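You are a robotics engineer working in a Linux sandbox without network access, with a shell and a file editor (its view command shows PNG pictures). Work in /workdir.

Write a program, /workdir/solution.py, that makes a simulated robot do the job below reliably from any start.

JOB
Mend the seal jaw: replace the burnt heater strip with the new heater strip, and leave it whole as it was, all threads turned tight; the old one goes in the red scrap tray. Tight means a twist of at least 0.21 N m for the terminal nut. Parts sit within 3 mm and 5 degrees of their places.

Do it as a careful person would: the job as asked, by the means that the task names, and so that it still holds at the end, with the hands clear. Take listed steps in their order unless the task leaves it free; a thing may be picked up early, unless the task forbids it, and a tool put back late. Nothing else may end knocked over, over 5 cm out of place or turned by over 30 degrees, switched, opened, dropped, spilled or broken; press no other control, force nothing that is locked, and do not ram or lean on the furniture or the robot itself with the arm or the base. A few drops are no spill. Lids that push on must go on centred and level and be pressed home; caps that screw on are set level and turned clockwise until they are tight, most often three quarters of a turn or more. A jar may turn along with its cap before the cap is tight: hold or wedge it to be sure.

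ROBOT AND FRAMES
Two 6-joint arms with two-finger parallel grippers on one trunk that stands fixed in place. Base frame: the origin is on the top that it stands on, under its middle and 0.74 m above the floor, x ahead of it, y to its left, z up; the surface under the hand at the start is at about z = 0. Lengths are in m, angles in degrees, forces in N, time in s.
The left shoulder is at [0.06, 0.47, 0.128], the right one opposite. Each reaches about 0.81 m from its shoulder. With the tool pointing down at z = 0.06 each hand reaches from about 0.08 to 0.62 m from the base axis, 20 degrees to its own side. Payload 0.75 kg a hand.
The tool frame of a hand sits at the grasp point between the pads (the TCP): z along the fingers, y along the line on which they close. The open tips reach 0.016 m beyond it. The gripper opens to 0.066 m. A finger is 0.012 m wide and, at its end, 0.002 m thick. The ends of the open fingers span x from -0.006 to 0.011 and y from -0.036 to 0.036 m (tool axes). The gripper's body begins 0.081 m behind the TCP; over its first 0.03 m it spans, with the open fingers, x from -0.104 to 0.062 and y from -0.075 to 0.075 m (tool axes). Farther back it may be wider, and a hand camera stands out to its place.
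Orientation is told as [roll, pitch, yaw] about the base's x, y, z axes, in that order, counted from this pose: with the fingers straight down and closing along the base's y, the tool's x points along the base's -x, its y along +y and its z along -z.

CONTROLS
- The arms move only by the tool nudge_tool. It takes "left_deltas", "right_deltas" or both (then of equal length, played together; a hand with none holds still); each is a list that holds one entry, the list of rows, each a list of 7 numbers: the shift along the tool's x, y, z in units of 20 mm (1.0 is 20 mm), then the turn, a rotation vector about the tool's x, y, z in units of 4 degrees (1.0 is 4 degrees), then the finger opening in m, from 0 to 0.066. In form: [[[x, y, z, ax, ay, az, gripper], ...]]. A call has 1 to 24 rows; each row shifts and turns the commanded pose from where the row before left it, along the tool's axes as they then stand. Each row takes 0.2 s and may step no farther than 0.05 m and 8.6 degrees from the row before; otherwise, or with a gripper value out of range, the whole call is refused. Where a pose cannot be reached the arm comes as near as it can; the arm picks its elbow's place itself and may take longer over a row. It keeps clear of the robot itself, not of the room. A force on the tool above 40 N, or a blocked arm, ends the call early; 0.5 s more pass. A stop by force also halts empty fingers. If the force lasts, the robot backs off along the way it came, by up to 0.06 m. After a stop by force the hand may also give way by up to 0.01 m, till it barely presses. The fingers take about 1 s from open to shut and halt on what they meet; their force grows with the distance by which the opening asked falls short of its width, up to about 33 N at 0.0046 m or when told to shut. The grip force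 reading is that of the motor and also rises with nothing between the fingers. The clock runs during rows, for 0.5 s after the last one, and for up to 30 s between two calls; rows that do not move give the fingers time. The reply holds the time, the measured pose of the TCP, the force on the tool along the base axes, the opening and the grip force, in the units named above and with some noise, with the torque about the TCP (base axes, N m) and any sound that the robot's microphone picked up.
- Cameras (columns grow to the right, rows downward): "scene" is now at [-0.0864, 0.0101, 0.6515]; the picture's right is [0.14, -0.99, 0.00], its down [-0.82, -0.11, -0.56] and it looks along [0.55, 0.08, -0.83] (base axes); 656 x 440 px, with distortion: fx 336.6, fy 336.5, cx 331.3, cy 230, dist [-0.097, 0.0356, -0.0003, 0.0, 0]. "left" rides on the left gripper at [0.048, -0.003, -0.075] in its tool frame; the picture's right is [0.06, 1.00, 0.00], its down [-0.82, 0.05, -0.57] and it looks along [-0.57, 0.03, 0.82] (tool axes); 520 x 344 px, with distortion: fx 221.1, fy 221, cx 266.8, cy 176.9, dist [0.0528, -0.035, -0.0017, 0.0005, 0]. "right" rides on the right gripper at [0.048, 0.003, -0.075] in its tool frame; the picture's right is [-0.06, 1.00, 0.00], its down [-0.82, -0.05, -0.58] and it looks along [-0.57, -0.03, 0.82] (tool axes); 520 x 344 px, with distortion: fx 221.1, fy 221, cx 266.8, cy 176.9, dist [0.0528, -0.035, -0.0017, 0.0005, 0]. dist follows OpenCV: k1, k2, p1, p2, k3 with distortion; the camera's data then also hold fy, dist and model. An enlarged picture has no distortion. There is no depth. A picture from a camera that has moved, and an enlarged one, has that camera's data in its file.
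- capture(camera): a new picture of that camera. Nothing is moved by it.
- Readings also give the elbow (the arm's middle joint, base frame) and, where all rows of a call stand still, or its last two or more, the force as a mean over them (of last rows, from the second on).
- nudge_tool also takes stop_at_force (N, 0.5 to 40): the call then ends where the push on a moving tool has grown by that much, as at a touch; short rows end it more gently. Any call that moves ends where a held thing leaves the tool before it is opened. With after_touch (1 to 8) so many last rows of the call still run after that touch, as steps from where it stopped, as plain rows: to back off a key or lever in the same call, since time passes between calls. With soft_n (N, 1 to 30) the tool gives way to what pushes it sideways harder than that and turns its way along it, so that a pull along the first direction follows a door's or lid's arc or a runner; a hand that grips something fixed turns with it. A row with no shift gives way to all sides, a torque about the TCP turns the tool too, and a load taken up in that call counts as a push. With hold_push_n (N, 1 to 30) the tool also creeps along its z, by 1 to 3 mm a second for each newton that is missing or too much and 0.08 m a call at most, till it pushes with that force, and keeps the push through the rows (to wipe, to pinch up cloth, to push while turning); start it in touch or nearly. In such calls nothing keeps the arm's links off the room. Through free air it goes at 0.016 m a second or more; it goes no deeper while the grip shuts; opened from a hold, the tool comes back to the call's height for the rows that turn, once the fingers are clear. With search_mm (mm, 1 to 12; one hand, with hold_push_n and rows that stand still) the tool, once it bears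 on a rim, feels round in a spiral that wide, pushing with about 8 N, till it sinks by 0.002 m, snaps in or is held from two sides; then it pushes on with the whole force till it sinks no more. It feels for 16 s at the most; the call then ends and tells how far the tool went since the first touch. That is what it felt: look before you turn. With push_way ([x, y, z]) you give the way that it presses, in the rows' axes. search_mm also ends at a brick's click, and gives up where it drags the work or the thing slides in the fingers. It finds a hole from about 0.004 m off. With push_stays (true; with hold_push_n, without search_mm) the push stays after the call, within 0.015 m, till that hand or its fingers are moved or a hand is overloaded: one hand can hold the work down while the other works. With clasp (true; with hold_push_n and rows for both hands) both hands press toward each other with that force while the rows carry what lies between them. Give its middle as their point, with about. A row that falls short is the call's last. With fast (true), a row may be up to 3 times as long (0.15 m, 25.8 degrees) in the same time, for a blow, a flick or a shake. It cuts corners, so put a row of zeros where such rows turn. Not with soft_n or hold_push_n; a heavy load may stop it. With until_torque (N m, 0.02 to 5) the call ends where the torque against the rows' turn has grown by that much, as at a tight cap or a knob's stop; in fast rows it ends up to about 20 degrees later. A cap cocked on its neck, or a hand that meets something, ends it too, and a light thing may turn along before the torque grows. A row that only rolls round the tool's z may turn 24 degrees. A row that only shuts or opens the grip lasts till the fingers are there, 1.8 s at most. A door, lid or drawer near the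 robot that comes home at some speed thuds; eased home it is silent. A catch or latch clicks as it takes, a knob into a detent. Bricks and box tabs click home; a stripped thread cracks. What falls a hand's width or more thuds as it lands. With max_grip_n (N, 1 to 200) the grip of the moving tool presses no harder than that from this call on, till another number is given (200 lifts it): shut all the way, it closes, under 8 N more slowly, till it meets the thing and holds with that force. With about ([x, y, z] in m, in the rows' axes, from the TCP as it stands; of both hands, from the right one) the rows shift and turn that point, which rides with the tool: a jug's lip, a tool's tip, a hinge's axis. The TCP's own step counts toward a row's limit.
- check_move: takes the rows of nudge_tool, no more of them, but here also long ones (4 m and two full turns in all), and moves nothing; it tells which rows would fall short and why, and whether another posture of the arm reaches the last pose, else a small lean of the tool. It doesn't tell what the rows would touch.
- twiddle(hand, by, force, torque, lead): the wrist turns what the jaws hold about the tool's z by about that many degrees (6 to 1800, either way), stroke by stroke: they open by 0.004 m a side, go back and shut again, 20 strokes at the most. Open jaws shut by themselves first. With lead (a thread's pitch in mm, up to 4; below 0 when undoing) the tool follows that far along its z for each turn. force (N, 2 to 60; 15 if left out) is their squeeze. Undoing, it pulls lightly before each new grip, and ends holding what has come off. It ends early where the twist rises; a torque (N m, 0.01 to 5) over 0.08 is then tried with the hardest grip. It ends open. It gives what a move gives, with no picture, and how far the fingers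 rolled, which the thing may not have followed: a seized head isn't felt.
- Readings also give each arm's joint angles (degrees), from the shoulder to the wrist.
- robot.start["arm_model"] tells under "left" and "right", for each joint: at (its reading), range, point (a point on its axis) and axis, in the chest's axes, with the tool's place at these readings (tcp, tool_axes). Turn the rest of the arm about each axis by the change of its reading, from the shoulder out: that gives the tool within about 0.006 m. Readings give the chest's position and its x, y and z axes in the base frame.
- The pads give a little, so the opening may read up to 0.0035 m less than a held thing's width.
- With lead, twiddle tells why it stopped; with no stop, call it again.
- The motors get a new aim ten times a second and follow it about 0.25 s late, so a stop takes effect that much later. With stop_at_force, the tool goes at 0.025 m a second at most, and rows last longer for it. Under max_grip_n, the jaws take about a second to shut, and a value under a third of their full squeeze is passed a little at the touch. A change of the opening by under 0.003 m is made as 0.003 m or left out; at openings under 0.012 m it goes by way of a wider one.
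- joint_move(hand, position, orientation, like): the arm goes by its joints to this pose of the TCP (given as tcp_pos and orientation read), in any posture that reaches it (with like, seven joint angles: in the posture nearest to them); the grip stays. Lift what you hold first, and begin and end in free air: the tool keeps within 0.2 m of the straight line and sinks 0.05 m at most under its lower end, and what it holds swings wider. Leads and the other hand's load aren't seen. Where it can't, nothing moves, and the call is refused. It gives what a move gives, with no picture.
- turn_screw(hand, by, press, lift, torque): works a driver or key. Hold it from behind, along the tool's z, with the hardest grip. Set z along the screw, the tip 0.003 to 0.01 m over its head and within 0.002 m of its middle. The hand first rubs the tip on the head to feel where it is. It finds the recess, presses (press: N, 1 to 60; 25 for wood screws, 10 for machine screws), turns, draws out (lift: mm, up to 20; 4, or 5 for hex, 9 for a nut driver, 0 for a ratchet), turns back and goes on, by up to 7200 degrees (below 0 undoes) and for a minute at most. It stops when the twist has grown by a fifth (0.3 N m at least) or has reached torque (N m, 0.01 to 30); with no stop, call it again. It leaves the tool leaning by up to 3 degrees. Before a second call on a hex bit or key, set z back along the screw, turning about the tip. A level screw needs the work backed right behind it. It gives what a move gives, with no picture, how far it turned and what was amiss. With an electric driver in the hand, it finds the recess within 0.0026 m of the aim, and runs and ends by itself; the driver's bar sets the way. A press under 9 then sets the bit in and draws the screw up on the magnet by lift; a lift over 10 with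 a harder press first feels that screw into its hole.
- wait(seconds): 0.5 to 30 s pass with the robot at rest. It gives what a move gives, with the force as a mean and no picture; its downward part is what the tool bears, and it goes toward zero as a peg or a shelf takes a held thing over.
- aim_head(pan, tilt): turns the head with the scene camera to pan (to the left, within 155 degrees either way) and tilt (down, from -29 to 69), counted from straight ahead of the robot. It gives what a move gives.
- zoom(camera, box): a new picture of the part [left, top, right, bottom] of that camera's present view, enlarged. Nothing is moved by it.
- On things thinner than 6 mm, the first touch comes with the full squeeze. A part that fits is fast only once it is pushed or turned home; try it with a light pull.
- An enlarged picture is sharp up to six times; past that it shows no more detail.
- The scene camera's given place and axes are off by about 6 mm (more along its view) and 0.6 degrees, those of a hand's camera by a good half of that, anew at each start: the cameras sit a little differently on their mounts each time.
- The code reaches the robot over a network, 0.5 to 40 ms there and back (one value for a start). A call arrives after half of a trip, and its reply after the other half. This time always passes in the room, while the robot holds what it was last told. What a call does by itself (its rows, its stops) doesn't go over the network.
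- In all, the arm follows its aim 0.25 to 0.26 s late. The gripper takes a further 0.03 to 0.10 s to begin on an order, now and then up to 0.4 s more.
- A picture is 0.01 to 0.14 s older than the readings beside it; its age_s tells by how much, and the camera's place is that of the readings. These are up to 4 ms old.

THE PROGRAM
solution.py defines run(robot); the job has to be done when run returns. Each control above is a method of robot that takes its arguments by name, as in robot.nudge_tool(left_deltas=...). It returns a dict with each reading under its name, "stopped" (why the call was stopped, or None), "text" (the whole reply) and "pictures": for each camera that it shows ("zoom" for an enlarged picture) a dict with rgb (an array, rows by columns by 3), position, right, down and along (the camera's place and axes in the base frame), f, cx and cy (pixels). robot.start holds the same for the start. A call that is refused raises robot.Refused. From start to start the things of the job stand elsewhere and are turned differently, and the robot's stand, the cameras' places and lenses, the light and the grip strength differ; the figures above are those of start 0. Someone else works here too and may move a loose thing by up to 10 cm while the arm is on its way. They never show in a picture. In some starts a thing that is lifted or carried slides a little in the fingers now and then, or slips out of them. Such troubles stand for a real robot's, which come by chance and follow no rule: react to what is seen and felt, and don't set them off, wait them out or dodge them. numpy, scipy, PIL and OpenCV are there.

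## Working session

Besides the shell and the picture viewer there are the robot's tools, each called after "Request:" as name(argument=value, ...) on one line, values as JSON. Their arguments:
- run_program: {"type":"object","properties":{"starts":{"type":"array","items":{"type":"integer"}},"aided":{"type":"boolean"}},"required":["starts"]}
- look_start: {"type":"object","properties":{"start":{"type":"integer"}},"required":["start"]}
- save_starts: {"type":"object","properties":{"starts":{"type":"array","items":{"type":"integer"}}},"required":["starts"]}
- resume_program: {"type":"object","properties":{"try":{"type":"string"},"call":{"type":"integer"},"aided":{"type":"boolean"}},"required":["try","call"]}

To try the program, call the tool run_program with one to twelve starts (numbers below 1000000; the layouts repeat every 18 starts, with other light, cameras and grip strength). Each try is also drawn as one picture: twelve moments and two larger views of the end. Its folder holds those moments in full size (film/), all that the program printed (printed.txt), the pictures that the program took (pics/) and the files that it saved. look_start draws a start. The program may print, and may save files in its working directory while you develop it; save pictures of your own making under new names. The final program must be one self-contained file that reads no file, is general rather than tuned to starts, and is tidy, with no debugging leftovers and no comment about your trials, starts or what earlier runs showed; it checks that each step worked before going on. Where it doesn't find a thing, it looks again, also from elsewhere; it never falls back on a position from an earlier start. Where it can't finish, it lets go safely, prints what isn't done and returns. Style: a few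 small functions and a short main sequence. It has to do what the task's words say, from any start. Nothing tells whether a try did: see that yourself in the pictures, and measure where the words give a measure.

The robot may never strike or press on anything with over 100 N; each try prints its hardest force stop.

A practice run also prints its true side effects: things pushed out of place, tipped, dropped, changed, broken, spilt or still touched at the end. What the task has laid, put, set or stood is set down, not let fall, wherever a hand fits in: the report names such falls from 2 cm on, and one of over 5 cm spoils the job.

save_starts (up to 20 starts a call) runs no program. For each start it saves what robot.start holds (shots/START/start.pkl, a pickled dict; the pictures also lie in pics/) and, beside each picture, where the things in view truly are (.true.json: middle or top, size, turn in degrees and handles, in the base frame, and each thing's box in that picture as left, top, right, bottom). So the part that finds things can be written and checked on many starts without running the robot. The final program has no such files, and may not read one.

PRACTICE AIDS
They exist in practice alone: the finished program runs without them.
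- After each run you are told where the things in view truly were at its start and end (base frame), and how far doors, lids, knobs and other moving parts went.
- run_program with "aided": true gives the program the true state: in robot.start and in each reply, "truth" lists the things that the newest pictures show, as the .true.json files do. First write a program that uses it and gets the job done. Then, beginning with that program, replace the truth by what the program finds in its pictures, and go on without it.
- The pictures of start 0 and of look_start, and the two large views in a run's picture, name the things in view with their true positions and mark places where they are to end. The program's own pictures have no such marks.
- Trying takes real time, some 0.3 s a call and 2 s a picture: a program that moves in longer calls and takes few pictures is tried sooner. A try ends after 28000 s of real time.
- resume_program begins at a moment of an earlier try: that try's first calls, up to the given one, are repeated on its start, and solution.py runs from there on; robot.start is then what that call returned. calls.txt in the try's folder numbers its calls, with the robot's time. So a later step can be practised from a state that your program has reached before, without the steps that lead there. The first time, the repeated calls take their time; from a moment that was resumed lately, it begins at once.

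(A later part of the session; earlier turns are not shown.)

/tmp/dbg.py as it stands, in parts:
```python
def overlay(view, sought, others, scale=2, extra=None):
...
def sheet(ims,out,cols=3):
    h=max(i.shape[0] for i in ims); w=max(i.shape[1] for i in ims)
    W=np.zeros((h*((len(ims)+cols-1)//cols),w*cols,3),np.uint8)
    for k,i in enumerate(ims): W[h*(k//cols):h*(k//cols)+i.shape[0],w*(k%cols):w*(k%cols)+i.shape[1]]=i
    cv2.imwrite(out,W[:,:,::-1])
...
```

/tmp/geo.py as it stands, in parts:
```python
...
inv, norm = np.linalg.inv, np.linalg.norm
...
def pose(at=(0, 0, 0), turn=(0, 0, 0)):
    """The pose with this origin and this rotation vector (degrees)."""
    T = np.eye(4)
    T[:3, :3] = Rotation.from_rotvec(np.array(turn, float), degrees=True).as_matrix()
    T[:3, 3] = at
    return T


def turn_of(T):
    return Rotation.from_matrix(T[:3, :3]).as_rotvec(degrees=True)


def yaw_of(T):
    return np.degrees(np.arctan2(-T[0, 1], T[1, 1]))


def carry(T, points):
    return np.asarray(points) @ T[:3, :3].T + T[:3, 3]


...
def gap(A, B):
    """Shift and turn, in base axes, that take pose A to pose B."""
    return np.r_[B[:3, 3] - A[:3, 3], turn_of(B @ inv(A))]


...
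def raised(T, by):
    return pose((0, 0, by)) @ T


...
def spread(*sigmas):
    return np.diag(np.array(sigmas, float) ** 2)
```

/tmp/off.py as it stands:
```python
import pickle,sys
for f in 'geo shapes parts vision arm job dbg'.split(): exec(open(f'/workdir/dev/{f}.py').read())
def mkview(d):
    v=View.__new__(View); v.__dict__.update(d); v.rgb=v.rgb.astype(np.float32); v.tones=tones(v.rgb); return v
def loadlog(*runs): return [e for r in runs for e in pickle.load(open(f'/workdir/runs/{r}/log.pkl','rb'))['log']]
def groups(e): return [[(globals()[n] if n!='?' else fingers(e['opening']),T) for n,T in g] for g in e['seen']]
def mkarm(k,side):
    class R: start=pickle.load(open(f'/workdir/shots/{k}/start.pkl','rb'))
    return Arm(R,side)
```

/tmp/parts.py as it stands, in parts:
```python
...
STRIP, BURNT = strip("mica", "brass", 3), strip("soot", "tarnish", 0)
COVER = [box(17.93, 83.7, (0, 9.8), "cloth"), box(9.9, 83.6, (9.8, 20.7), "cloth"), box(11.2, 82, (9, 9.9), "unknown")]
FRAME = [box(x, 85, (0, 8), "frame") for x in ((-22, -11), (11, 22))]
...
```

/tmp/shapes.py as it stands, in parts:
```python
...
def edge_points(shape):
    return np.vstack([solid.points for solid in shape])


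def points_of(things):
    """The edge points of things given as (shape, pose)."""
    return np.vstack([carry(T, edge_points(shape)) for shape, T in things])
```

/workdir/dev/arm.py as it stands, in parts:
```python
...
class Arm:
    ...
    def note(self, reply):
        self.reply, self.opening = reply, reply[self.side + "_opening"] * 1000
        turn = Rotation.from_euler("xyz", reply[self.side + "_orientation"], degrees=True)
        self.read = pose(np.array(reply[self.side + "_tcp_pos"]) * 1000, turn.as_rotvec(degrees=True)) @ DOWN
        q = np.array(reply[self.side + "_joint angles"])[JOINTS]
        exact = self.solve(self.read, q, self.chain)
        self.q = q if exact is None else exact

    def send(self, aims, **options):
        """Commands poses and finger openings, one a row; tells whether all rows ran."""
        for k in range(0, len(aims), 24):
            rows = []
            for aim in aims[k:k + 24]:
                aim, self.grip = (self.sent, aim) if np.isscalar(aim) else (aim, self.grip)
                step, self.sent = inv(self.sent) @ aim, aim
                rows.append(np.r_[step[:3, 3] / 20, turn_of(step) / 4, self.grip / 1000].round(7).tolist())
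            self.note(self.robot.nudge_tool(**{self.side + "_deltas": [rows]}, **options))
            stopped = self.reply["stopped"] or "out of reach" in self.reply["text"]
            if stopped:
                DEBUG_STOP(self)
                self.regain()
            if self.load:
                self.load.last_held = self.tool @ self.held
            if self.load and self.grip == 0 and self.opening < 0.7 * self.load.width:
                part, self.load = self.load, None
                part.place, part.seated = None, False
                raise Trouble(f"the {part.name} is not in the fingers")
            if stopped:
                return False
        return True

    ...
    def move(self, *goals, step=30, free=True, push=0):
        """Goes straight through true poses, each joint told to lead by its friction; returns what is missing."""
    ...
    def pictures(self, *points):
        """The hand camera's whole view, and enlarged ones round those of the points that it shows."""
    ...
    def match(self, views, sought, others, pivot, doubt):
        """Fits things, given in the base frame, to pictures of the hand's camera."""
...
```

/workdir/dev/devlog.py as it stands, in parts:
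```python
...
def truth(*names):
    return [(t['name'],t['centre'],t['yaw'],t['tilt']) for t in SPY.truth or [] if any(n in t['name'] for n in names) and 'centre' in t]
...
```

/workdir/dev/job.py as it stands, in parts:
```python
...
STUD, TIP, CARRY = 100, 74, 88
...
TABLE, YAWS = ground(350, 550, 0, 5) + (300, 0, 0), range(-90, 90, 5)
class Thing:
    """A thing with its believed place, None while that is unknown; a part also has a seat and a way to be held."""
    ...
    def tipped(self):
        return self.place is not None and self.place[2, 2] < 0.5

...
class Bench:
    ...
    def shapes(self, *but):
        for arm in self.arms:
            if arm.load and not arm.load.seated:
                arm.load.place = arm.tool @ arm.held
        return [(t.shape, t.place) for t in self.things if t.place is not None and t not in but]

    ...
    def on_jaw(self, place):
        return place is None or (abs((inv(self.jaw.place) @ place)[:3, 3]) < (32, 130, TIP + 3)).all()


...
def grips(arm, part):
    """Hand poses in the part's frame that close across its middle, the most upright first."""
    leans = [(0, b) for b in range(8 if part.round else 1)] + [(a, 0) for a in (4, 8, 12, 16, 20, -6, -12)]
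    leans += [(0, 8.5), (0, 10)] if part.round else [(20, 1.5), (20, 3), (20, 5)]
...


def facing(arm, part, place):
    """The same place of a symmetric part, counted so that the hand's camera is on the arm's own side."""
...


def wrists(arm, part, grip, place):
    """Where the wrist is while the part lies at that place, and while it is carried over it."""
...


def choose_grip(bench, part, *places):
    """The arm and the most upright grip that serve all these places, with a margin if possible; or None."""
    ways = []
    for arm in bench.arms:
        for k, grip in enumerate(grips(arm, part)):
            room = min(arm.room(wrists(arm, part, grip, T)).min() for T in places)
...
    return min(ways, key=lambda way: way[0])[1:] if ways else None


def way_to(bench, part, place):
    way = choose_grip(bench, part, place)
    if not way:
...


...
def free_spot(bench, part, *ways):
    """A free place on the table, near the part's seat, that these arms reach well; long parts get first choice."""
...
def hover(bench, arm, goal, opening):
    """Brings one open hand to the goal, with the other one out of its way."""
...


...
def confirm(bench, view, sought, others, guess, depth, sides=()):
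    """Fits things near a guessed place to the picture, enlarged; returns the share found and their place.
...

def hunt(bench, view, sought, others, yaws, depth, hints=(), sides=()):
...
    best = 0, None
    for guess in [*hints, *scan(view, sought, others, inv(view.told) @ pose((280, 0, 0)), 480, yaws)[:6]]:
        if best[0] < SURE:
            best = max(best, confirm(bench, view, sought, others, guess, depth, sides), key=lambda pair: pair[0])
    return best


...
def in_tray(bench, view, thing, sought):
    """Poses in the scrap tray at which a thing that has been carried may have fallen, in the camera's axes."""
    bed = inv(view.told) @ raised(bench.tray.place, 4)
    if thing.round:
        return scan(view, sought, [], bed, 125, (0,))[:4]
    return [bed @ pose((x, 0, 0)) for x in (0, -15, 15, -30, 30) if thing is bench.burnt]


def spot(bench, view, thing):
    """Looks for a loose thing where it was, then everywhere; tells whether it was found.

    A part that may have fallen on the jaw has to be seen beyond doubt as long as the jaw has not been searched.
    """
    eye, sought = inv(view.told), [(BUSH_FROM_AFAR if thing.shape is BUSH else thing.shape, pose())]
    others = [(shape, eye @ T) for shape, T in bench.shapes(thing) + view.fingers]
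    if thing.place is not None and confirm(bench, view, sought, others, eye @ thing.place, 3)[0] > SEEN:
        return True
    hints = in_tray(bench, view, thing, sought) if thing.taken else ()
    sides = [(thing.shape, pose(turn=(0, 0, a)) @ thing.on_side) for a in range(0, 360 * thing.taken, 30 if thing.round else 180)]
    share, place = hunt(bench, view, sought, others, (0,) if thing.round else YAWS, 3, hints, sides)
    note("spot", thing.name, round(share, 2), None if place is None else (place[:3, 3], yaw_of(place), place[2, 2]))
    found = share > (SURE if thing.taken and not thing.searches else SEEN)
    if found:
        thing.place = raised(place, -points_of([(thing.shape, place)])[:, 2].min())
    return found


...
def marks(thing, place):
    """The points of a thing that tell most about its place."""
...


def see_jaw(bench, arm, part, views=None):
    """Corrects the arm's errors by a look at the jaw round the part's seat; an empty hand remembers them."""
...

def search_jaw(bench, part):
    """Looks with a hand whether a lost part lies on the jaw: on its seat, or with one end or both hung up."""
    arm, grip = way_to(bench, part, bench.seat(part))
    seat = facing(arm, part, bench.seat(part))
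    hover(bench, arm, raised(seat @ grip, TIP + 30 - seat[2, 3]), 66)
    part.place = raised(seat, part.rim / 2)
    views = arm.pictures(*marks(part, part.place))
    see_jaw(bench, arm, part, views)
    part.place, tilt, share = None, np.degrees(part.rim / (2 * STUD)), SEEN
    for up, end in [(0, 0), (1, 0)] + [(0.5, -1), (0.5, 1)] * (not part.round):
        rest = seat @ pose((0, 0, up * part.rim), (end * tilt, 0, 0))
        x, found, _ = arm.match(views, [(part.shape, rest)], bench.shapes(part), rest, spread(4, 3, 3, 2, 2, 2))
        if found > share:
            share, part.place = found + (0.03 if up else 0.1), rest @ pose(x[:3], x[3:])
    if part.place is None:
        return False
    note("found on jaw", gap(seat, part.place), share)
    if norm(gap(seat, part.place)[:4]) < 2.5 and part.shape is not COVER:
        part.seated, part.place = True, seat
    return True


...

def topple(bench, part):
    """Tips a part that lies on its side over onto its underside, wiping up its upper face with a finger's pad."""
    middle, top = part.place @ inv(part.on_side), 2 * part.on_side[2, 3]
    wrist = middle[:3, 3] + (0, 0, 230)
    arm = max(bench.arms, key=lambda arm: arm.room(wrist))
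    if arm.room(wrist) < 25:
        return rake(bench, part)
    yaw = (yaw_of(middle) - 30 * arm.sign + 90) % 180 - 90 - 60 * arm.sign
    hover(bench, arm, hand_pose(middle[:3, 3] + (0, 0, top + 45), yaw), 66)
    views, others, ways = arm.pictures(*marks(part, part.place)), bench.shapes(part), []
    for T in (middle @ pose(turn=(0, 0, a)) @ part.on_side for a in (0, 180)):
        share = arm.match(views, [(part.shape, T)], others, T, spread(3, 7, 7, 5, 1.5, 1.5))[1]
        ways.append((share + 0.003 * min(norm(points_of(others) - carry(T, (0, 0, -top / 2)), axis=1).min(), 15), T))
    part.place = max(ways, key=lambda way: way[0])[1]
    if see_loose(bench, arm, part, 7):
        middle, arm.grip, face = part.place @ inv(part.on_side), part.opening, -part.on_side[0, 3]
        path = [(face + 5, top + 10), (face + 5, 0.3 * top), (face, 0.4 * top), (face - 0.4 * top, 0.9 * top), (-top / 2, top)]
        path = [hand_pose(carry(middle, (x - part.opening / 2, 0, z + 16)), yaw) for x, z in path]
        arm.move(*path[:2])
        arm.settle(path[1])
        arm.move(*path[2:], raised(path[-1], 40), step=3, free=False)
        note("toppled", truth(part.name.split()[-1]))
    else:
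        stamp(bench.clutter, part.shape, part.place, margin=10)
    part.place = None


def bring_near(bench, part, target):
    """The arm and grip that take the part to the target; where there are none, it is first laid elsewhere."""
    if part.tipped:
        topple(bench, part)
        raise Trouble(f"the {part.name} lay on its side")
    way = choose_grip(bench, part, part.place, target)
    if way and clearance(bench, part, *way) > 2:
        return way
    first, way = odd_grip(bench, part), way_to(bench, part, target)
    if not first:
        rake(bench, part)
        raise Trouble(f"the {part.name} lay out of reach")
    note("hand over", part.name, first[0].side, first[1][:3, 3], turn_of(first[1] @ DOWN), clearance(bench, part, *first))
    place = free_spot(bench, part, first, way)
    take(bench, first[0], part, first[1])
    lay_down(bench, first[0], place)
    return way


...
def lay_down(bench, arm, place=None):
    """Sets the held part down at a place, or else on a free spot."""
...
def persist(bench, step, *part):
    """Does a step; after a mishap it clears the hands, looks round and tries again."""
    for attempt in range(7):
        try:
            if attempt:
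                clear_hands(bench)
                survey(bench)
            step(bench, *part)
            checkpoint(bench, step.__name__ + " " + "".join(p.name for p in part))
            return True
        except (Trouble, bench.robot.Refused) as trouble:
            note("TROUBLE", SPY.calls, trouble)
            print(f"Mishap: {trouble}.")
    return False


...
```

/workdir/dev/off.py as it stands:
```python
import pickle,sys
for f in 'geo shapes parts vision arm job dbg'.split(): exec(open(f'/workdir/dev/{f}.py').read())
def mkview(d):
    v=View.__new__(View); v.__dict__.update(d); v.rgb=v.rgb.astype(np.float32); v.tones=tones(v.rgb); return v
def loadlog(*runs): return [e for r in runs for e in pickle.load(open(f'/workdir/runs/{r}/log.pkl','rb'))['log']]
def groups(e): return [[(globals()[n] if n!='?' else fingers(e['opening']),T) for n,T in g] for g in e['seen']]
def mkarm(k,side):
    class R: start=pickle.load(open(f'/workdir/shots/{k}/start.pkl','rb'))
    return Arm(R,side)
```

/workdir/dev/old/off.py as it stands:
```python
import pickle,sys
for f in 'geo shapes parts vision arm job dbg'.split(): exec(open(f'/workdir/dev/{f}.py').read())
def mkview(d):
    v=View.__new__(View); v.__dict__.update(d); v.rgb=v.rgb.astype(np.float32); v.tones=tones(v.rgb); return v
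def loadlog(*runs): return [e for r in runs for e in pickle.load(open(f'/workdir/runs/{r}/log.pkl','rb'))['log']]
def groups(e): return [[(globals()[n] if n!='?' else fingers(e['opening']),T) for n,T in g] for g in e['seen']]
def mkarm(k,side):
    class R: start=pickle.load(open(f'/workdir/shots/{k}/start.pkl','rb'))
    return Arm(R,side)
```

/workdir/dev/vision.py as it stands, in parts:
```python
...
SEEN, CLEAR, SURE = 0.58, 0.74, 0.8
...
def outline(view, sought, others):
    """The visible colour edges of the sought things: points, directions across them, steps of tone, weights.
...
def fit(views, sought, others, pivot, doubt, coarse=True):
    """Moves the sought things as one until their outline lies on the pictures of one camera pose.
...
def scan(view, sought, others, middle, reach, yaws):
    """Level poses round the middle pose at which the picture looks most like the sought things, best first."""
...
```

```bash
cd /workdir; grep -v "^  \[" runs/057_start255/notes.txt | awk '/== .* take_off right bush/{f=1} f' | cut -c1-200 | head -30;  awk '/TROUBLE .* frame is not in/{f=1} f' runs/057_start255/notes.txt | grep "^  \[" | grep FRAME | sed -n '1,60p' | awk '$5>0.35' | cut -c1-150
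```

```text
== 162 t=300.0 take_off right bush [('ceramic bush', [0.198, 0.253, 0.006], -89.0, 0), ('ceramic bush', [0.292, -0.167, 0.006], -90.0, 0)]
fetch frame right [ 0. -0. 90.]
shut frame 42.9 [-0.62  0.   16.06] [0.21 0.2  0.2 ]
   draw [53.39 55.85] 0.0 0 [ 0.97  0.21  1.66  0.44 -0.14  0.12] 2
   draw [62.86 64.77] 0.3 0.0 [ 0.74 -0.1   1.43  0.61 -0.21  0.09] 1.5852290158426143
   draw [72.34 73.02] 0.2 0.0 [-0.21  0.09  1.34  0.25 -0.09  0.06] 1.226931919321764
   draw [80.76 81.69] 0.1 0.0 [-0.52 -0.91  1.6   0.29 -0.06 -0.28] 1.0
!! 190 ['time: 323.7', "right joints allow a turn about the tool's z of: [190.0, -150.0]", 'stopped in row 4 (right hand): the held thing left the tool; the commanded pose is now the measured one']
SLIP frame from [194.27 -99.73  81.19] at [193.48 -99.85  89.74] now [('clamp frame', [0.189, -0.099, 0.067], -90.0, 63)]
TROUBLE 195 the frame is not in the fingers
spot frame 0.26 (array([275.21, 210.54,  -0.46]), np.float64(-1.051290140556023), np.float64(1.0))
spot frame 0.4 (array([270.07, 161.52,  -0.41]), np.float64(-0.1659521345610193), np.float64(1.0))
spot frame 0.06 (array([271.82, 217.39,  -0.23]), np.float64(-4.650177766372554), np.float64(0.9999999999999999))
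spot frame 0.05 (array([199.92,  14.8 ,  21.92]), np.float64(-1.081623272989), np.float64(2.220446049250313e-16))
TROUBLE 231 the frame is lost
spot frame 0.28 (array([275.52, 210.53,  -0.47]), np.float64(-1.1378425695797485), np.float64(1.0))
spot frame 0.4 (array([275.93, 191.01,  -0.02]), np.float64(-0.9090437524456091), np.float64(1.0))
spot frame 0.22 (array([ 544.71, -533.44,   22.12]), np.float64(74.02228767430363), np.float64(2.220446049250313e-16))
spot frame 0.01 (array([229.34,  89.84,   0.18]), np.float64(-0.8678240788365825), np.float64(1.0))
TROUBLE 266 the frame is lost
spot frame 0.29 (array([275.18, 210.5 ,  -0.44]), np.float64(-1.071146983137722), np.float64(1.0))
spot frame 0.38 (array([270.33, 161.61,  -0.33]), np.float64(-0.2710225662675633), np.float64(1.0))
spot frame 0.24 (array([ 545.39, -520.85,   22.06]), np.float64(-105.50908855022513), np.float64(2.220446049250313e-16))
spot frame 0.04 (array([210.53,   9.31,  -0.18]), np.float64(-26.38184193195188), np.float64(1.0))
TROUBLE 303 the frame is lost
spot frame 0.34 (array([275.48, 210.55,  -0.47]), np.float64(-0.9155233320422006), np.float64(1.0))
spot frame 0.28 (array([250.33, 175.67,  21.98]), np.float64(-1.1478376263360888), np.float64(2.220446049250313e-16))
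spot frame 0.22 (array([ 545.29, -532.65,   22.09]), np.float64(74.21005554010404), np.float64(2.2204460492503136e-16))
spot frame 0.04 (array([250.34,  44.76,  22.  ]), np.float64(-0.4877436091981401), np.float64(2.220446049250313e-16))
TROUBLE 338 the frame is lost
  [216] t=348.9 FRAME share 0.40 x [ 8.07  7.52 -0.41 -0.01  0.02 -0.17] sd [1.41 0.42 2.53 0.49 0.5  0.37]
  [253] t=408.6 FRAME share 0.40 x [15.93  1.01 -0.02  0.03  0.04 -0.91] sd [1.4  1.34 2.54 0.49 0.5  0.32]
  [286] t=461.8 FRAME share 0.38 x [ 8.33  7.61 -0.33 -0.01  0.01 -0.27] sd [1.4  0.41 2.52 0.49 0.5  0.37]
```

```bash
cd /workdir; awk '/TROUBLE 195/{f=1} /TROUBLE 231/{exit} f' runs/057_start255/notes.txt | cut -c1-130; ls runs/057_start255/pics | grep png | awk -F_ '$1>188 && $1<232' | tr '\n' ' '
```

```text
TROUBLE 195 the frame is not in the fingers
  [200] t=332.2 TRAY share 0.94 x [ 0.16  0.34  3.56  0.17 -0.47  0.01] sd [0.97 0.91 1.55 0.4  0.41 0.24]
  [201] t=332.2 STRIP share 0.98 x [ 0.25 -0.14 -1.72 -0.01  0.19 -0.05] sd [0.88 0.25 1.36 0.49 0.48 0.33]
  [202] t=332.2 FRAME share 0.14 x [11.74  2.7  -0.05  0.01  0.02 -0.5 ] sd [1.3  0.97 2.41 0.49 0.5  0.34]
  [203] t=332.2 FRAME share 0.01 x [11.81 -0.08  0.01  0.01  0.02 -0.45] sd [1.35 2.02 2.5  0.49 0.49 0.32]
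  [204] t=332.2 FRAME share 0.26 x [13.21 -7.46 -0.46 -0.06  0.04 -1.05] sd [1.33 1.38 2.42 0.48 0.5  0.35]
  [205] t=332.2 FRAME share 0.02 x [ 3.15  0.09  0.06 -0.06  0.    3.96] sd [0.94 2.   2.3  0.45 0.49 0.36]
  [206] t=332.2 FRAME share 0.01 x [10.58 -0.85  0.09 -0.08  0.02  4.02] sd [1.33 1.59 2.46 0.49 0.5  0.38]
spot frame 0.26 (array([275.21, 210.54,  -0.46]), np.float64(-1.051290140556023), np.float64(1.0))
  [207] t=332.2 BUSH_FROM_AFAR share 1.00 x [-0.15 -3.01 -0.67  0.05  0.05  0.05] sd [1.4  0.63 2.36 0.49 0.48 2.32]
  [208] t=332.2 BUSH_FROM_AFAR share 1.00 x [-1.46  2.14  0.39  0.04 -0.04  0.  ] sd [1.08 0.95 2.36 0.49 0.48 2.27]
  [209] t=332.2 NUT share 1.00 x [-3.05 -4.58 -0.84  0.1   0.11 -0.24] sd [1.57 1.02 2.1  0.49 0.48 2.37]
  [210] t=332.2 NUT share 0.99 x [ 2.85  3.45  0.16  0.    0.07 -0.05] sd [1.67 0.72 2.04 0.48 0.48 2.34]
  [213] t=348.9 FRAME share 0.14 x [-1.86 -0.32  0.04 -0.02 -0.01 -0.86] sd [1.66 1.3  2.05 0.48 0.49 0.42]
  [214] t=348.9 FRAME share 0.07 x [-2.12  1.12 -0.01 -0.04 -0.   -0.92] sd [1.7  1.67 2.11 0.48 0.49 0.43]
  [215] t=348.9 FRAME share 0.05 x [-1.46 -1.24 -0.01 -0.03 -0.01 -0.74] sd [1.65 1.95 2.04 0.47 0.5  0.42]
  [216] t=348.9 FRAME share 0.40 x [ 8.07  7.52 -0.41 -0.01  0.02 -0.17] sd [1.41 0.42 2.53 0.49 0.5  0.37]
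  [217] t=348.9 FRAME share 0.28 x [10.38  2.84  0.13  0.09  0.01 -2.74] sd [1.41 1.45 2.54 0.49 0.5  0.36]
  [218] t=348.9 FRAME share 0.01 x [ 8.94 -0.2  -0.02  0.01  0.02 -0.48] sd [1.37 1.59 2.47 0.49 0.5  0.41]
spot frame 0.4 (array([270.07, 161.52,  -0.41]), np.float64(-0.1659521345610193), np.float64(1.0))
  [221] t=361.0 FRAME share 0.06 x [ 6.9  -6.15 -0.23 -0.08  0.01  0.35] sd [1.52 1.72 2.45 0.49 0.5  0.65]
spot frame 0.06 (array([271.82, 217.39,  -0.23]), np.float64(-4.650177766372554), np.float64(0.9999999999999999))
  [225] t=372.0 BASE+BURNT+COVER share 0.15 x [ 1.28 -2.17  2.1   0.16  0.7  -1.85] sd [0.37 1.46 1.48 0.42 0.42 0.29]
  [225] t=372.0 FRAME share 0.13 x [-4.08 -4.67 -4.35 -3.39  0.42 -0.46] sd [0.45 1.82 2.36 1.27 1.61 0.27]
  [225] t=372.0 FRAME share 0.11 x [-1.37 -0.77 -9.3  -3.16  0.72 -0.82] sd [0.16 1.44 0.66 0.53 1.47 0.11]
  [225] t=372.0 FRAME share 0.12 x [-0.59 -2.09 -3.64 -2.91  0.27 -1.26] sd [0.31 2.58 1.7  0.96 1.66 0.29]
  [225] t=372.0 FRAME share 0.02 x [ 6.93  0.27  2.97 -0.35 -1.01  0.19] sd [0.24 2.17 1.45 1.1  1.61 0.15]
  [228] t=378.5 FRAME share 0.00 x [ 1.91 -0.57 -0.08 -0.04  0.    1.85] sd [0.97 2.64 2.46 0.49 0.5  0.71]
  [229] t=378.5 FRAME share 0.00 x [ 7.89 -0.02  0.08 -0.    0.01  0.5 ] sd [1.26 2.36 2.24 0.48 0.5  0.68]
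  [230] t=378.5 FRAME share 0.05 x [ 1.69 -1.38 -0.14 -0.02  0.01  1.18] sd [0.7  2.12 2.11 0.48 0.5  0.47]
  [231] t=378.5 FRAME share 0.00 x [ 2.67  0.16 -0.05 -0.01  0.    0.67] sd [0.84 3.12 2.44 0.49 0.5  0.72]
spot frame 0.05 (array([199.92,  14.8 ,  21.92]), np.float64(-1.081623272989), np.float64(2.220446049250313e-16))
191_right.png 192_zoom.png 197_right.png 198_zoom.png 200_right.png 201_zoom.png 202_zoom.png 204_right.png 205_zoom.png 206_zoom.png 211_right.png 212_zoom.png 213_zoom.png 215_right.png 216_zoom.png 217_zoom.png 220_right.png 221_zoom.png 222_zoom.png 224_right.png 225_zoom.png 226_zoom.png 228_right.png 230_right.png 231_scene.png 
```

```bash
cd /workdir; ls runs/057_start255 | grep -E "fit02(1|2)"; python3 - <<'E'
import sys; sys.path.insert(0,'dev')
exec(open('dev/off.py').read())
L=[e for e in loadlog('057_start255') if e['call'] in (225,216)]
import cv2
ims=[]
for e in (L[1],):
    for v in e['views']: ims.append(cv2.resize(v['rgb'],(640,424)))
ims.append(cv2.resize(L[0]['views'][0]['rgb'],(640,424)))
while len(ims)%2: ims.append(ims[0]*0)
im=np.vstack([np.hstack(ims[i:i+2]) for i in range(0,len(ims),2)])
cv2.imwrite('pics/t.png',np.clip(255*(im[...,::-1]/255.)**0.75,0,255).astype(np.uint8)); print(len(ims))
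E
```

```text
fit0210_4.jpg
fit0213_5.jpg
fit0214_6.jpg
fit0215_7.jpg
fit0216_8.jpg
fit0217_9.jpg
fit0218_0.jpg
fit0221_1.jpg
fit0225_2.jpg
fit0225_3.jpg
fit0225_4.jpg
fit0225_5.jpg
fit0225_6.jpg
fit0228_7.jpg
fit0229_8.jpg
4
```

View /workdir/pics/t.png

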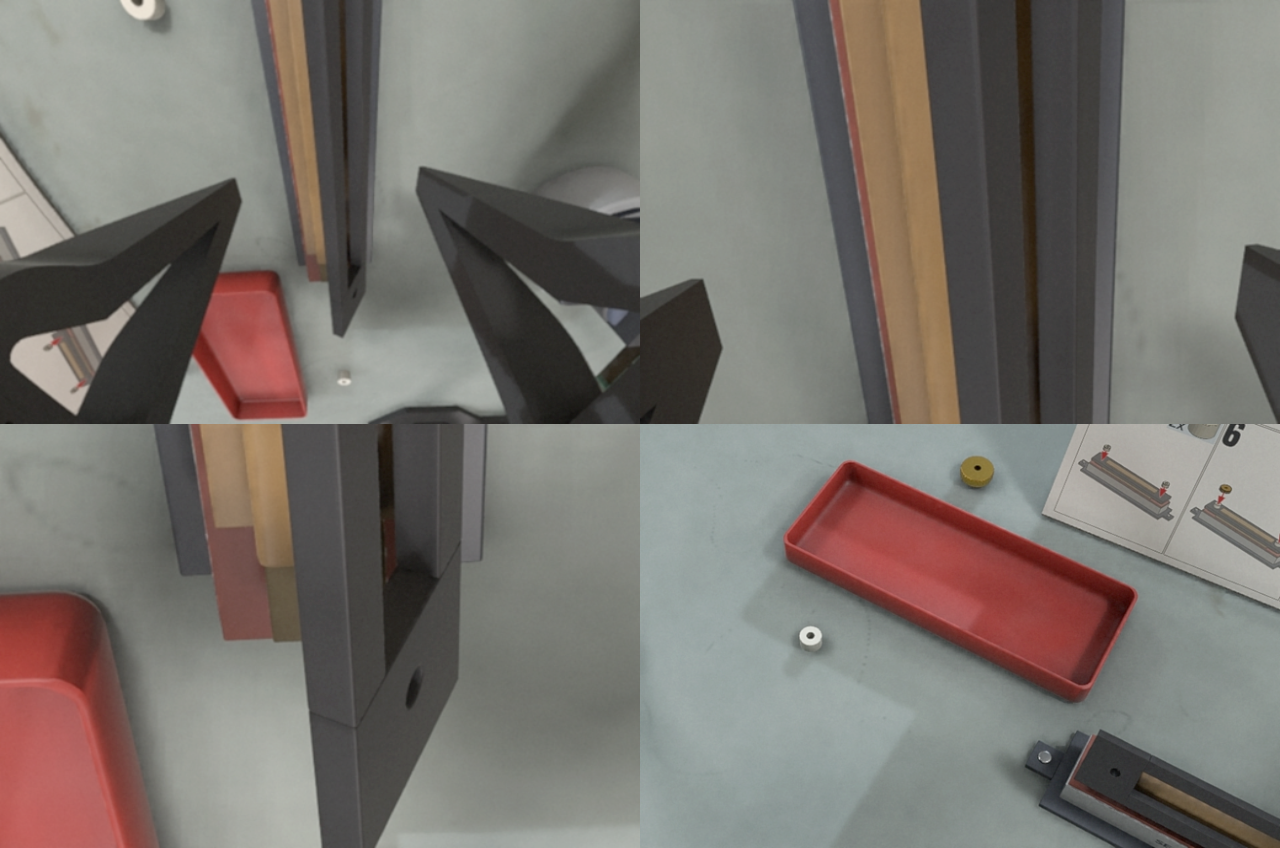

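```bash
cd /workdir; python3 - <<'E'
p='dev/job.py'; s=open(p).read()
def rep(a,b):
    global s
    assert s.count(a)==1,(a,s.count(a)); s=s.replace(a,b)
rep("self.place[2, 2] < 0.5","self.place[2, 2] < 0.85")
rep('''    """The arm and the most upright grip that serve all these places, with a margin if possible; or None."""
    ways = []
    for arm in bench.arms:
        for k, grip in enumerate(grips(arm, part)):
            room = min(arm.room(wrists(arm, part, grip, T)).min() for T in places)
            ways += [(k - min(room, 6 if part.round else 8) / 3 - (room + arm.sign * part.seat[1, 3]) / 1000, arm, grip)] * int(room > 0)
''','''    """The arm and the most upright grip that serve all these places, with a margin if possible; or None.

    Round parts go on their studs only in a hand that hardly leans.
    """
    ways = []
    for arm in bench.arms:
        for k, grip in enumerate(grips(arm, part)):
            room = min(arm.room(wrists(arm, part, grip, T)).min() for T in places)
            if room > 0 and (grip[2, 2] < -0.98 or not part.round):
                ways.append((k - min(room, 6 if part.round else 8) / 3 - (room + arm.sign * part.seat[1, 3]) / 1000, arm, grip))
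''')
rep('''def hunt(bench, view, sought, others, yaws, depth, hints=(), sides=()):
    """How clearly, and where on the table, the picture shows the sought things."""
    best = 0, None
    for guess in [*hints, *scan(view, sought, others, inv(view.told) @ pose((280, 0, 0)), 480, yaws)[:6]]:
        if best[0] < SURE:
            best = max(best, confirm(bench, view, sought, others, guess, depth, sides), key=lambda pair: pair[0])
    return best
''','''def hunt(bench, view, sought, others, yaws, depth, hints=(), sides=(), twins=()):
    """How clearly, and where on the table, the picture shows the sought things; twins are places of look-alikes."""
    best = 0, None
    for guess in [*hints, *scan(view, sought, others, inv(view.told) @ pose((280, 0, 0)), 480, yaws)[:6]]:
        share, place = confirm(bench, view, sought, others, guess, depth, sides)
        if share > best[0] and all(norm(gap(place, twin)[:2]) > 12 for twin in twins):
            best = share, place
        if best[0] > SURE:
            break
    return best
''')
rep("for x in (0, -15, 15, -30, 30) if thing is bench.burnt]","for x in (0, -15, 15, -30, 30)]")
rep('''    share, place = hunt(bench, view, sought, others, (0,) if thing.round else YAWS, 3, hints, sides)
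''','''    twins = [t.place for t in bench.things if t is not thing and t.width == thing.width and t.place is not None]
    share, place = hunt(bench, view, sought, others, (0,) if thing.round else YAWS, 3, hints, sides, twins)
''')
rep(s[s.index("def search_jaw("):s.index("    if part.place is None:\n        return False")],'''def rests(part):
    """How a fallen part may lie in its seat's frame: each end down on its stud, on top or beside; or on its side."""
    half, _, height = edge_points(part.shape).max(0)
    rib, roll = (11, 68) if part.shape is FRAME else (0, 90)
    ends = [(0, 0), (0, part.rim), (-half - 3, rib), (half + 3, rib)]
    lying = [pose(((a + b) / 2, 0, (c + d) / 2), np.degrees([d - c, 0, a - b]) / (2 * STUD)) for (a, c), (b, d) in product(ends, ends)]
    leaning = [pose((12 * side, 0, half - rib / 4), (0, roll * side, 0)) @ pose((0, 0, -height / 2)) for side in (-1, 1)]
    return [pose(), pose((0, 0, part.rim))] if part.round else lying + leaning


def search_jaw(bench, part):
    """Looks with a hand whether a lost part lies on the jaw; the odder its pose, the clearer it has to be seen."""
    arm, grip = way_to(bench, part, bench.seat(part))
    seat = facing(arm, part, bench.seat(part))
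    hover(bench, arm, raised(seat @ grip, TIP + 36 - seat[2, 3]), 66)
    part.place = raised(seat, part.rim / 2)
    views = arm.pictures(*marks(part, part.place))
    see_jaw(bench, arm, part, views)
    part.place, share = None, SEEN
    for rest in rests(part):
        x, found, _ = arm.match(views, [(part.shape, seat @ rest)], bench.shapes(part), seat @ rest, spread(4, 4, 3, 2, 3, 2))
        rest = rest @ pose(x[:3], x[3:])
        found -= 0.05 * (norm(rest[:3, 3]) > 4) + 0.1 * (abs(rest[0, 3]) > 4)
        if found > share:
            share, part.place = found, seat @ rest
''')
rep('''def bring_near(''','''def pluck(bench, part):
    """Pinches a part that leans or lies on its side on the jaw upright over its lower edge, and stands it on the table."""
    arm, grip = way_to(bench, part, bench.seat(part))
    points, top = points_of([(part.shape, part.place)]), 2 * part.on_side[2, 3]
    x, y, _ = carry(part.place, (np.sign(-part.place[2, 0]) * top / 2, 0, -part.on_side[0, 3]))
    foot = facing(arm, part, pose((x, y, points[:, 2].min()), (0, 0, yaw_of(part.place))))
    grip = raised(grip, max(top - 14, top / 2) + 16 - part.hold)
    spot = facing(arm, part, free_spot(bench, part, (arm, grip)))
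    hover(bench, arm, raised(foot @ grip, 30), 66)
    arm.move(foot @ grip)
    arm.load, arm.held, part.searches = part, inv(grip) @ part.on_side, 0
    arm.send([0], max_grip_n=200)
    note("pluck", arm.opening, truth(part.name.split()[-1]))
    lay_down(bench, arm, spot @ part.on_side)


def bring_near(''')
rep("        topple(bench, part)\n        raise","        (pluck if bench.on_jaw(part.place) else topple)(bench, part)\n        raise")
rep("for attempt in range(7):","for attempt in range(8):")
open(p,'w').write(s)
p='dev/arm.py'; s=open(p).read()
rep("self.opening < 0.7 * self.load.width:","self.opening < 0.7 * self.load.width and not self.load.tipped:")
open(p,'w').write(s)
E
cat dev/shapes.py | sed -n 1,47p; cat > dev/t60.py <<'E'
import sys,re
exec(open('/workdir/dev/off.py').read())
import time
class P: pass
for run in sys.argv[1:]:
    L=loadlog(run); calls=sorted({e['call'] for e in L if sum(f['call']==e['call'] for f in L)>=3 and e['side']})
    for c in calls:
        E=[e for e in L if e['call']==c]; e=E[1]; name=e['seen'][0][0][0]
        if name in('NUT','BUSH') or len(E)<5: continue
        part={'FRAME':Thing('frame',FRAME,44,17,(0,0,46)),'COVER':Thing('cover',COVER,19.4,28,(0,0,36)),'STRIP':Thing('s',STRIP,14,16,(0,0,36)),'BURNT':Thing('b',BURNT,14,16,(0,0,36))}[name]
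        views=[mkview(v) for v in e['views']]; others=groups(e)[1]; seat=e['pivot']; out=[]; t=time.time()
        for k,rest in enumerate(rests(part)):
            x,f,_=fit(views,[(part.shape,seat@rest)],others,seat@rest,spread(4,4,3,2,3,2))
            r=rest@pose(x[:3],x[3:]); out.append((f-0.05*(norm(r[:3,3])>4)-0.1*(abs(r[0,3])>4),f,k,r))
        out.sort(key=lambda o:-o[0])
        print(run,c,name,'old',[round(q['share'],2) for q in E[1:]],f'{time.time()-t:.0f}s')
        for s_,f,k,r in out[:2]: print('    ',round(s_,2),round(f,2),k,r[:3,3].round(),turn_of(r).round())
E
python3 dev/t60.py 057_start255 054_start180 057_start249 2>&1 | cut -c1-150
```

```text
# ---------------------------------------------------------------- shapes of the things

PAINTS = dict(table=(140, 150, 138), plate=(62, 66, 76), body=(135, 135, 135), rubber=(145, 62, 50),
              frame=(52, 51, 53), shade=(16, 16, 16), cloth=(185, 140, 85),
              brass=(160, 122, 28), hole=(50, 36, 10), ceramic=(205, 200, 185), dim=(118, 114, 104), steel=(165, 165, 170),
              mica=(235, 222, 190), soot=(58, 54, 50), tarnish=(66, 50, 26),
              tray=(170, 45, 45), finger=(30, 30, 30), unknown=(1, 1, 1))
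PAINT = {name: k for k, name in enumerate(PAINTS)}


class Solid:
    """A convex piece of one colour: its bounding planes and points along its edges."""

    def __init__(self, corners, paint):
        corners = np.array(corners, float)
        self.paint = PAINT[paint]
        planes = ConvexHull(corners).equations
        self.planes = planes[np.unique(planes.round(4) + 0.0, axis=0, return_index=True)[1]]
        on = (abs(corners @ self.planes[:, :3].T + self.planes[:, 3]) < 1e-3).astype(int)
        points, ways = [], []
        for a, b in zip(*np.nonzero(np.triu(on @ on.T >= 2, 1))):
            n = int(np.ceil(norm(corners[b] - corners[a]) / 2))
            points += [corners[a] + (corners[b] - corners[a]) * (k + 0.5) / n for k in range(n)]
            ways += [(corners[b] - corners[a]) / n] * n
        self.points, self.ways = np.array(points), np.array(ways)


def box(x, y, z, paint):
    """A box; x and y are half sizes or (from, to)."""
    x, y = [(-v, v) if np.isscalar(v) else v for v in (x, y)]
    return Solid([(a, b, c) for a in x for b in y for c in z], paint)


def disc(radius, z, paint, y=0, top=None):
    """An upright cylinder, or a cone that narrows to the radius top."""
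    turns = np.arange(24) * np.pi / 12
    return Solid([(r * np.cos(a), y + r * np.sin(a), h) for a in turns
                  for r, h in zip((radius, top or radius), z)], paint)


def edge_points(shape):
    return np.vstack([solid.points for solid in shape])


def points_of(things):
    """The edge points of things given as (shape, pose)."""
    return np.vstack([carry(T, edge_points(shape)) for shape, T in things])
057_start255 225 FRAME old [np.float64(0.13), np.float64(0.11), np.float64(0.12), np.float64(0.02)] 8s
     0.55 0.7 16 [-7.  2. 19.] [ -0. -63.   0.]
     0.07 0.12 4 [-1. -4. 11.] [-11.   0.  -1.]
057_start255 266 FRAME old [np.float64(0.14), np.float64(0.01), np.float64(0.15), np.float64(0.03)] 7s
     0.44 0.59 16 [-8.  2. 18.] [  0. -63.  -0.]
     0.33 0.38 0 [ 1. -6. -4.] [-3.  2.  2.]
057_start255 298 FRAME old [np.float64(0.14), np.float64(0.07), np.float64(0.15), np.float64(0.03)] 7s
     0.41 0.56 16 [-8.  2. 18.] [  0. -63.   0.]
     0.33 0.38 0 [-0. -6. -4.] [-3.  1.  2.]
057_start255 338 FRAME old [np.float64(0.15), np.float64(0.03), np.float64(0.13), np.float64(0.02)] 8s
     0.43 0.58 16 [-8.  2. 19.] [  0. -63.   0.]
     0.35 0.4 0 [ 1. -6. -4.] [-3.  2.  2.]
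057_start255 371 FRAME old [np.float64(0.13), np.float64(0.02), np.float64(0.08), np.float64(0.11)] 7s
     0.41 0.56 16 [-7.  2. 19.] [ -0. -63.   0.]
     0.15 0.2 3 [ 0. -0.  5.] [ 3. -3. -0.]
057_start255 411 FRAME old [np.float64(0.15), np.float64(0.04), np.float64(0.19), np.float64(0.14)] 7s
     0.43 0.58 16 [-7.  2. 18.] [  0. -63.   0.]
     0.11 0.16 4 [-1. -4. 11.] [-11.   1.   1.]
054_start180 406 COVER old [np.float64(0.59), np.float64(0.37), np.float64(0.36), np.float64(0.32)] 6s
     0.31 0.46 0 [-11.   3.  -4.] [ 0.  0. -0.]
     0.23 0.38 1 [-11.   4.   1.] [ 4. -0.  0.]
054_start180 443 COVER old [np.float64(0.39), np.float64(0.44), np.float64(0.37), np.float64(0.43)] 7s
     0.32 0.47 0 [-11.   2.  -4.] [ 1. -0. -0.]
     0.22 0.37 1 [-11.   5.   2.] [ 4. -0.  0.]
054_start180 477 COVER old [np.float64(0.43), np.float64(0.36), np.float64(0.36), np.float64(0.27)] 7s
     0.4 0.55 0 [-11.   4.  -3.] [0. 0. 0.]
     0.22 0.37 4 [11.  8.  1.] [-1.  0.  0.]
054_start180 511 COVER old [np.float64(0.46), np.float64(0.22), np.float64(0.32), np.float64(0.03)] 6s
     0.44 0.59 0 [-11.   3.  -4.] [ 0. -0.  0.]
     0.21 0.36 5 [11.  9.  5.] [2. 1. 0.]
054_start180 543 COVER old [np.float64(0.59), np.float64(0.1), np.float64(0.44), np.float64(0.05)] 7s
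     0.44 0.59 0 [-11.   3.  -5.] [ 0. -0.  0.]
     0.22 0.37 4 [11.  8.  0.] [-1.  1.  0.]
054_start180 580 COVER old [np.float64(0.46), np.float64(0.37), np.float64(0.37), np.float64(0.26)] 6s
     0.23 0.38 0 [-11.   3.  -5.] [ 0. -0.  0.]
     0.22 0.37 4 [11.  8.  1.] [-1.  1.  0.]
```

```bash
cd /workdir; cat dev/dbg.py | head -40; cat > dev/t61.py <<'E'
exec(open('/workdir/dev/off.py').read())
L=loadlog('057_start255'); e=[e for e in L if e['call']==298][1]; part=Thing('frame',FRAME,44,17,(0,0,46))
views=[mkview(v) for v in e['views']]; others=groups(e)[1]; seat=e['pivot']; rest=rests(part)[16]
x,f,_=fit(views,[(FRAME,seat@rest)],others,seat@rest,spread(4,4,3,2,3,2)); print(f)
sheet([overlay(v,[(FRAME,seat@rest@pose(x[:3],x[3:]))],others,1,'') for v in views],'/workdir/pics/t.jpg',len(views))
E
python3 dev/t61.py
```

```text
def overlay(view, sought, others, scale=2, extra=None):
    im=cv2.resize(view.rgb.astype(np.uint8),None,fx=scale,fy=scale,interpolation=cv2.INTER_CUBIC)
    points, across, step, weight = outline(view, sought, others)
    if len(points):
        here=view.pixels(points); g=max(1,PLAY*view.f[0]/np.median(points[:,2])); off,clear=edge_offsets(view,here,across,step,2.5*g)
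        for p,o,c in zip(here,off,clear):
            col=(0,255,0) if abs(o)<1.5*g and c>0.3 else (255,0,255)
            q=(p+0.5)*scale-0.5
            cv2.circle(im,(int(round(q[0]*8)),int(round(q[1]*8))),8,col,-1,cv2.LINE_AA,3)
    if extra: cv2.putText(im,extra,(4,18),0,0.6,(255,255,0),2)
    return im
def sheet(ims,out,cols=3):
    h=max(i.shape[0] for i in ims); w=max(i.shape[1] for i in ims)
    W=np.zeros((h*((len(ims)+cols-1)//cols),w*cols,3),np.uint8)
    for k,i in enumerate(ims): W[h*(k//cols):h*(k//cols)+i.shape[0],w*(k%cols):w*(k%cols)+i.shape[1]]=i
    cv2.imwrite(out,W[:,:,::-1])
np.set_printoptions(precision=2,suppress=True,linewidth=200)
def loadpic(path):
    import json
    d=json.load(open(path.replace('.png','.json'))); d['rgb']=cv2.imread(path)[:,:,::-1].copy(); return d
0.5647476913449302
```

View /workdir/pics/t.jpg

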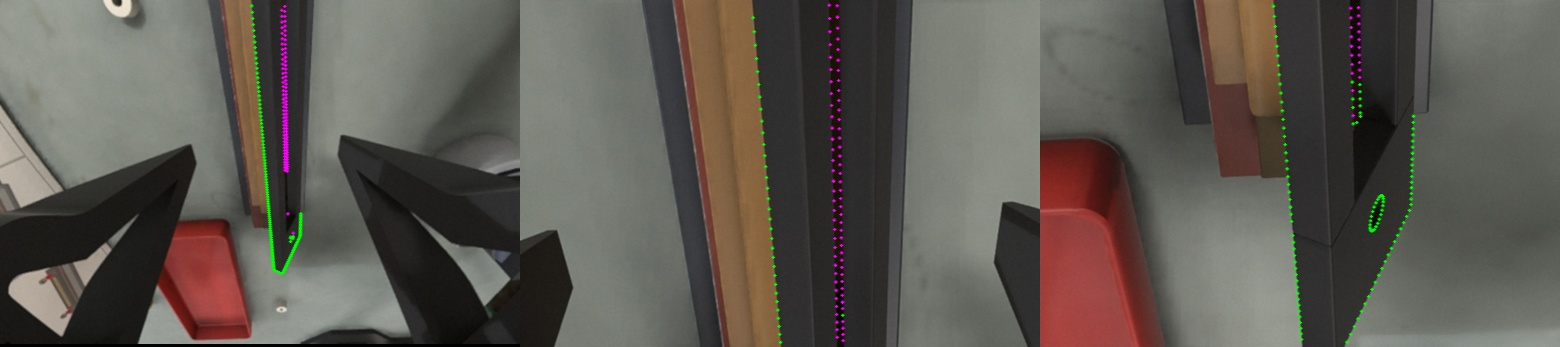

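```bash
cd /workdir; python3 - <<'E'
p='dev/job.py'; s=open(p).read()
def rep(a,b):
    global s
    assert s.count(a)==1,(a,s.count(a)); s=s.replace(a,b)
rep("        found -= 0.05 * (norm(rest[:3, 3]) > 4) + 0.1 * (abs(rest[0, 3]) > 4)\n","        found -= 0.05 * (norm(rest[:3, 3]) > 4) + 0.1 * (abs(rest[0, 3]) > 4) - 0.25 * (rest[2, 2] < 0.7 and part.shape is FRAME)\n")
rep('''lies on the jaw; the odder its pose, the clearer it has to be seen."""''','''lies on the jaw.

    The farther off its seat, the clearer it has to be seen; but a leaning frame shades its own outline.
    """''')
open(p,'w').write(s)
E
sed -i 's/-0.1\*(abs(r\[0,3\])>4),f,k,r/-0.1*(abs(r[0,3])>4)+0.25*(r[2,2]<0.7 and name=="FRAME"),f,k,r/; s/\[round(q\[.share.\],2) for q in E\[1:\]\]/np.array([q["share"] for q in E[1:]])/' dev/t60.py; python3 dev/t60.py 035_start110 035_start111 035_start113 035_start121 047_start130 051_start158 057_start250 057_start253 2>&1 | cut -c1-110; grep -hE "^(DROP|SLIP)" runs/035_start1{10,11,13,21}/notes.txt | grep -vE "nut|bush" | cut -c1-150
```

```text
035_start110 331 BURNT old [0.98 0.38 0.37 0.71] 7s
     0.98 0.98 0 [0. 1. 1.] [ 0.  0. -0.]
     0.98 0.98 10 [0. 1. 1.] [ 0.  0. -0.]
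035_start111 225 FRAME old [0.88 0.02 0.61 0.17] 7s
     0.91 0.91 0 [-0. -0.  0.] [ 0.  0. -0.]
     0.49 0.54 4 [-1.  2. 11.] [-6. -0. -1.]
035_start111 284 FRAME old [0.96 0.08 0.59 0.23] 6s
     0.91 0.91 0 [ 0. -0. -0.] [0. 0. 0.]
     0.72 0.77 8 [-0.  0.  4.] [-2.  0. -0.]
035_start111 376 COVER old [1.   0.93 0.99 1.  ] 5s
     1.0 1.0 0 [ 2.  1. -1.] [ 0. -0.  0.]
     1.0 1.0 1 [ 2.  0. -1.] [ 1. -0.  0.]
035_start111 431 COVER old [1.   0.99 0.99 1.  ] 6s
     1.0 1.0 0 [ 1.  1. -1.] [ 0. -0. -0.]
     1.0 1.0 1 [ 1.  1. -1.] [ 0. -0. -0.]
035_start111 517 BURNT old [0.98 0.3  0.7  0.4 ] 5s
     0.98 0.98 14 [-0.  0.  2.] [-1.  0. -0.]
     0.98 0.98 8 [-0.  0.  2.] [-1.  0. -0.]
035_start111 581 BURNT old [0.99 0.34 0.71 0.39] 5s
     0.99 0.99 10 [0. 0. 1.] [-1.  0. -0.]
     0.99 0.99 8 [0. 0. 1.] [-1.  0. -0.]
035_start111 645 BURNT old [0.97 0.29 0.73 0.39] 6s
     0.98 0.98 8 [-1.  0.  1.] [-1.  0.  0.]
     0.98 0.98 3 [-1.  0.  1.] [-1. -0.  0.]
035_start113 241 FRAME old [0.68 0.33 0.21 0.58] 5s
     0.86 0.86 3 [-0. -1.  4.] [ 2. -0. -0.]
     0.83 0.83 0 [-0. -1.  0.] [-0. -0. -0.]
035_start113 376 BURNT old [0.98 0.36 0.44 0.72] 5s
     0.99 0.99 2 [-0.  1.  1.] [ 1.  0. -0.]
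     0.99 0.99 0 [-0.  1.  1.] [ 1.  0. -0.]
035_start121 243 FRAME old [0.54 0.17 0.58 0.26] 6s
     0.89 0.89 0 [-1. -0.  0.] [-0.  0.  0.]
     0.49 0.54 6 [-1.  1. 14.] [-7. -0. -0.]
035_start121 284 FRAME old [0.55 0.58 0.6  0.28] 6s
     0.92 0.92 0 [-1.  0.  0.] [-0.  0.  0.]
     0.7 0.6 16 [-13.  -2.  14.] [ -2. -80.   2.]
035_start121 333 FRAME old [0.56 0.21 0.6  0.19] 6s
     0.94 0.94 0 [-1.  0. -0.] [-0.  0.  0.]
     0.75 0.65 16 [-13.  -2.  14.] [ -2. -79.   2.]
035_start121 389 FRAME old [0.96 0.27 0.62 0.27] 8s
     0.86 0.86 0 [ 0. -2.  1.] [0. 0. 0.]
     0.66 0.71 8 [-1. -1.  8.] [-3. -0. -0.]
035_start121 553 BURNT old [0.99 0.36 0.72 0.43] 6s
     0.99 0.99 14 [-0.  0.  1.] [-1.  0.  0.]
     0.99 0.99 2 [-0.  0.  1.] [-1.  0.  0.]
035_start121 673 BURNT old [0.24 0.13 0.2  0.16] 6s
     0.82 0.97 14 [-15.  -1.   2.] [-1.  0.  9.]
     0.82 0.97 12 [-15.  -1.   2.] [-1.  0.  9.]
035_start121 717 BURNT old [0.03 0.19 0.24 0.17] 5s
     0.83 0.98 10 [-15.  -1.   1.] [-1.  0.  9.]
     0.83 0.98 2 [-15.  -1.   1.] [-1.  0.  9.]
035_start121 754 BURNT old [0.03 0.12 0.74 0.15] 4s
     0.81 0.96 14 [-15.  -1.   1.] [-0.  0.  9.]
     0.81 0.96 12 [-15.  -1.   1.] [-0. -0.  9.]
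047_start130 349 STRIP old [0.98 0.31 0.62 0.51] 6s
     0.98 0.98 2 [-0. -0.  1.] [-0. -0. -0.]
     0.98 0.98 12 [-0. -1.  1.] [-0. -0. -0.]
051_start158 215 FRAME old [0.96 0.05 0.18 0.6 ] 5s
     0.97 0.97 0 [ 1. -0.  0.] [-0. -0. -0.]
     0.55 0.6 1 [-1. -2. 13.] [ 6. -1.  1.]
DROP 292 burnt strip at [306.  56.  71.] now [('burnt heater strip', [0.3, 0.051, 0.041], -90.0, 0)]
DROP 450 cover at [407.  70.  39.] now [('seal cover', [0.402, 0.062, 0.011], -90.0, 0)]
SLIP frame from [204.53 -92.56  77.47] at [205.15 -92.22  88.21] now [('clamp frame', [0.2, -0.1, 0.05], -90.0, 0)]
DROP 247 frame at [204. -93.  64.] now [('clamp frame', [0.2, -0.1, 0.05], -90.0, 0)]
SLIP cover from [204.95 -93.08  36.  ] at [205.31 -92.11  82.79] now [('seal cover', [0.202, -0.1, 0.047], -90.0, 0)]
DROP 393 cover at [206. -91.  66.] now [('seal cover', [0.201, -0.099, 0.047], -90.0, 0)]
DROP 478 burnt strip at [204. -93.  45.] now [('burnt heater strip', [0.2, -0.099, 0.041], -90.0, 0)]
DROP 542 burnt strip at [205. -93.  44.] now [('burnt heater strip', [0.2, -0.099, 0.041], -90.0, 0)]
DROP 606 burnt strip at [204. -93.  44.] now [('burnt heater strip', [0.199, -0.099, 0.041], -90.0, 0)]
SLIP new strip from [ 218.92 -284.88    0.  ] at [ 219.27 -284.1    77.97] now [('new heater strip', [0.221, -0.299, 0.011], 44.0, 90), ('burnt heater
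DROP 205 frame at [243.  55.  60.] now [('clamp frame', [0.25, 0.049, 0.05], -90.0, 0)]
DROP 299 cover at [347.  66.  45.] now [('seal cover', [0.354, 0.062, 0.011], -90.0, 0)]
DROP 337 burnt strip at [242.  55.  48.] now [('burnt heater strip', [0.25, 0.051, 0.041], -90.0, 0)]
DROP 200 frame at [ 292. -113.   64.] now [('clamp frame', [0.3, -0.101, 0.05], -90.0, 0)]
DROP 514 burnt strip at [ 292. -112.   56.] now [('burnt heater strip', [0.3, -0.1, 0.041], -90.0, 0)]
```

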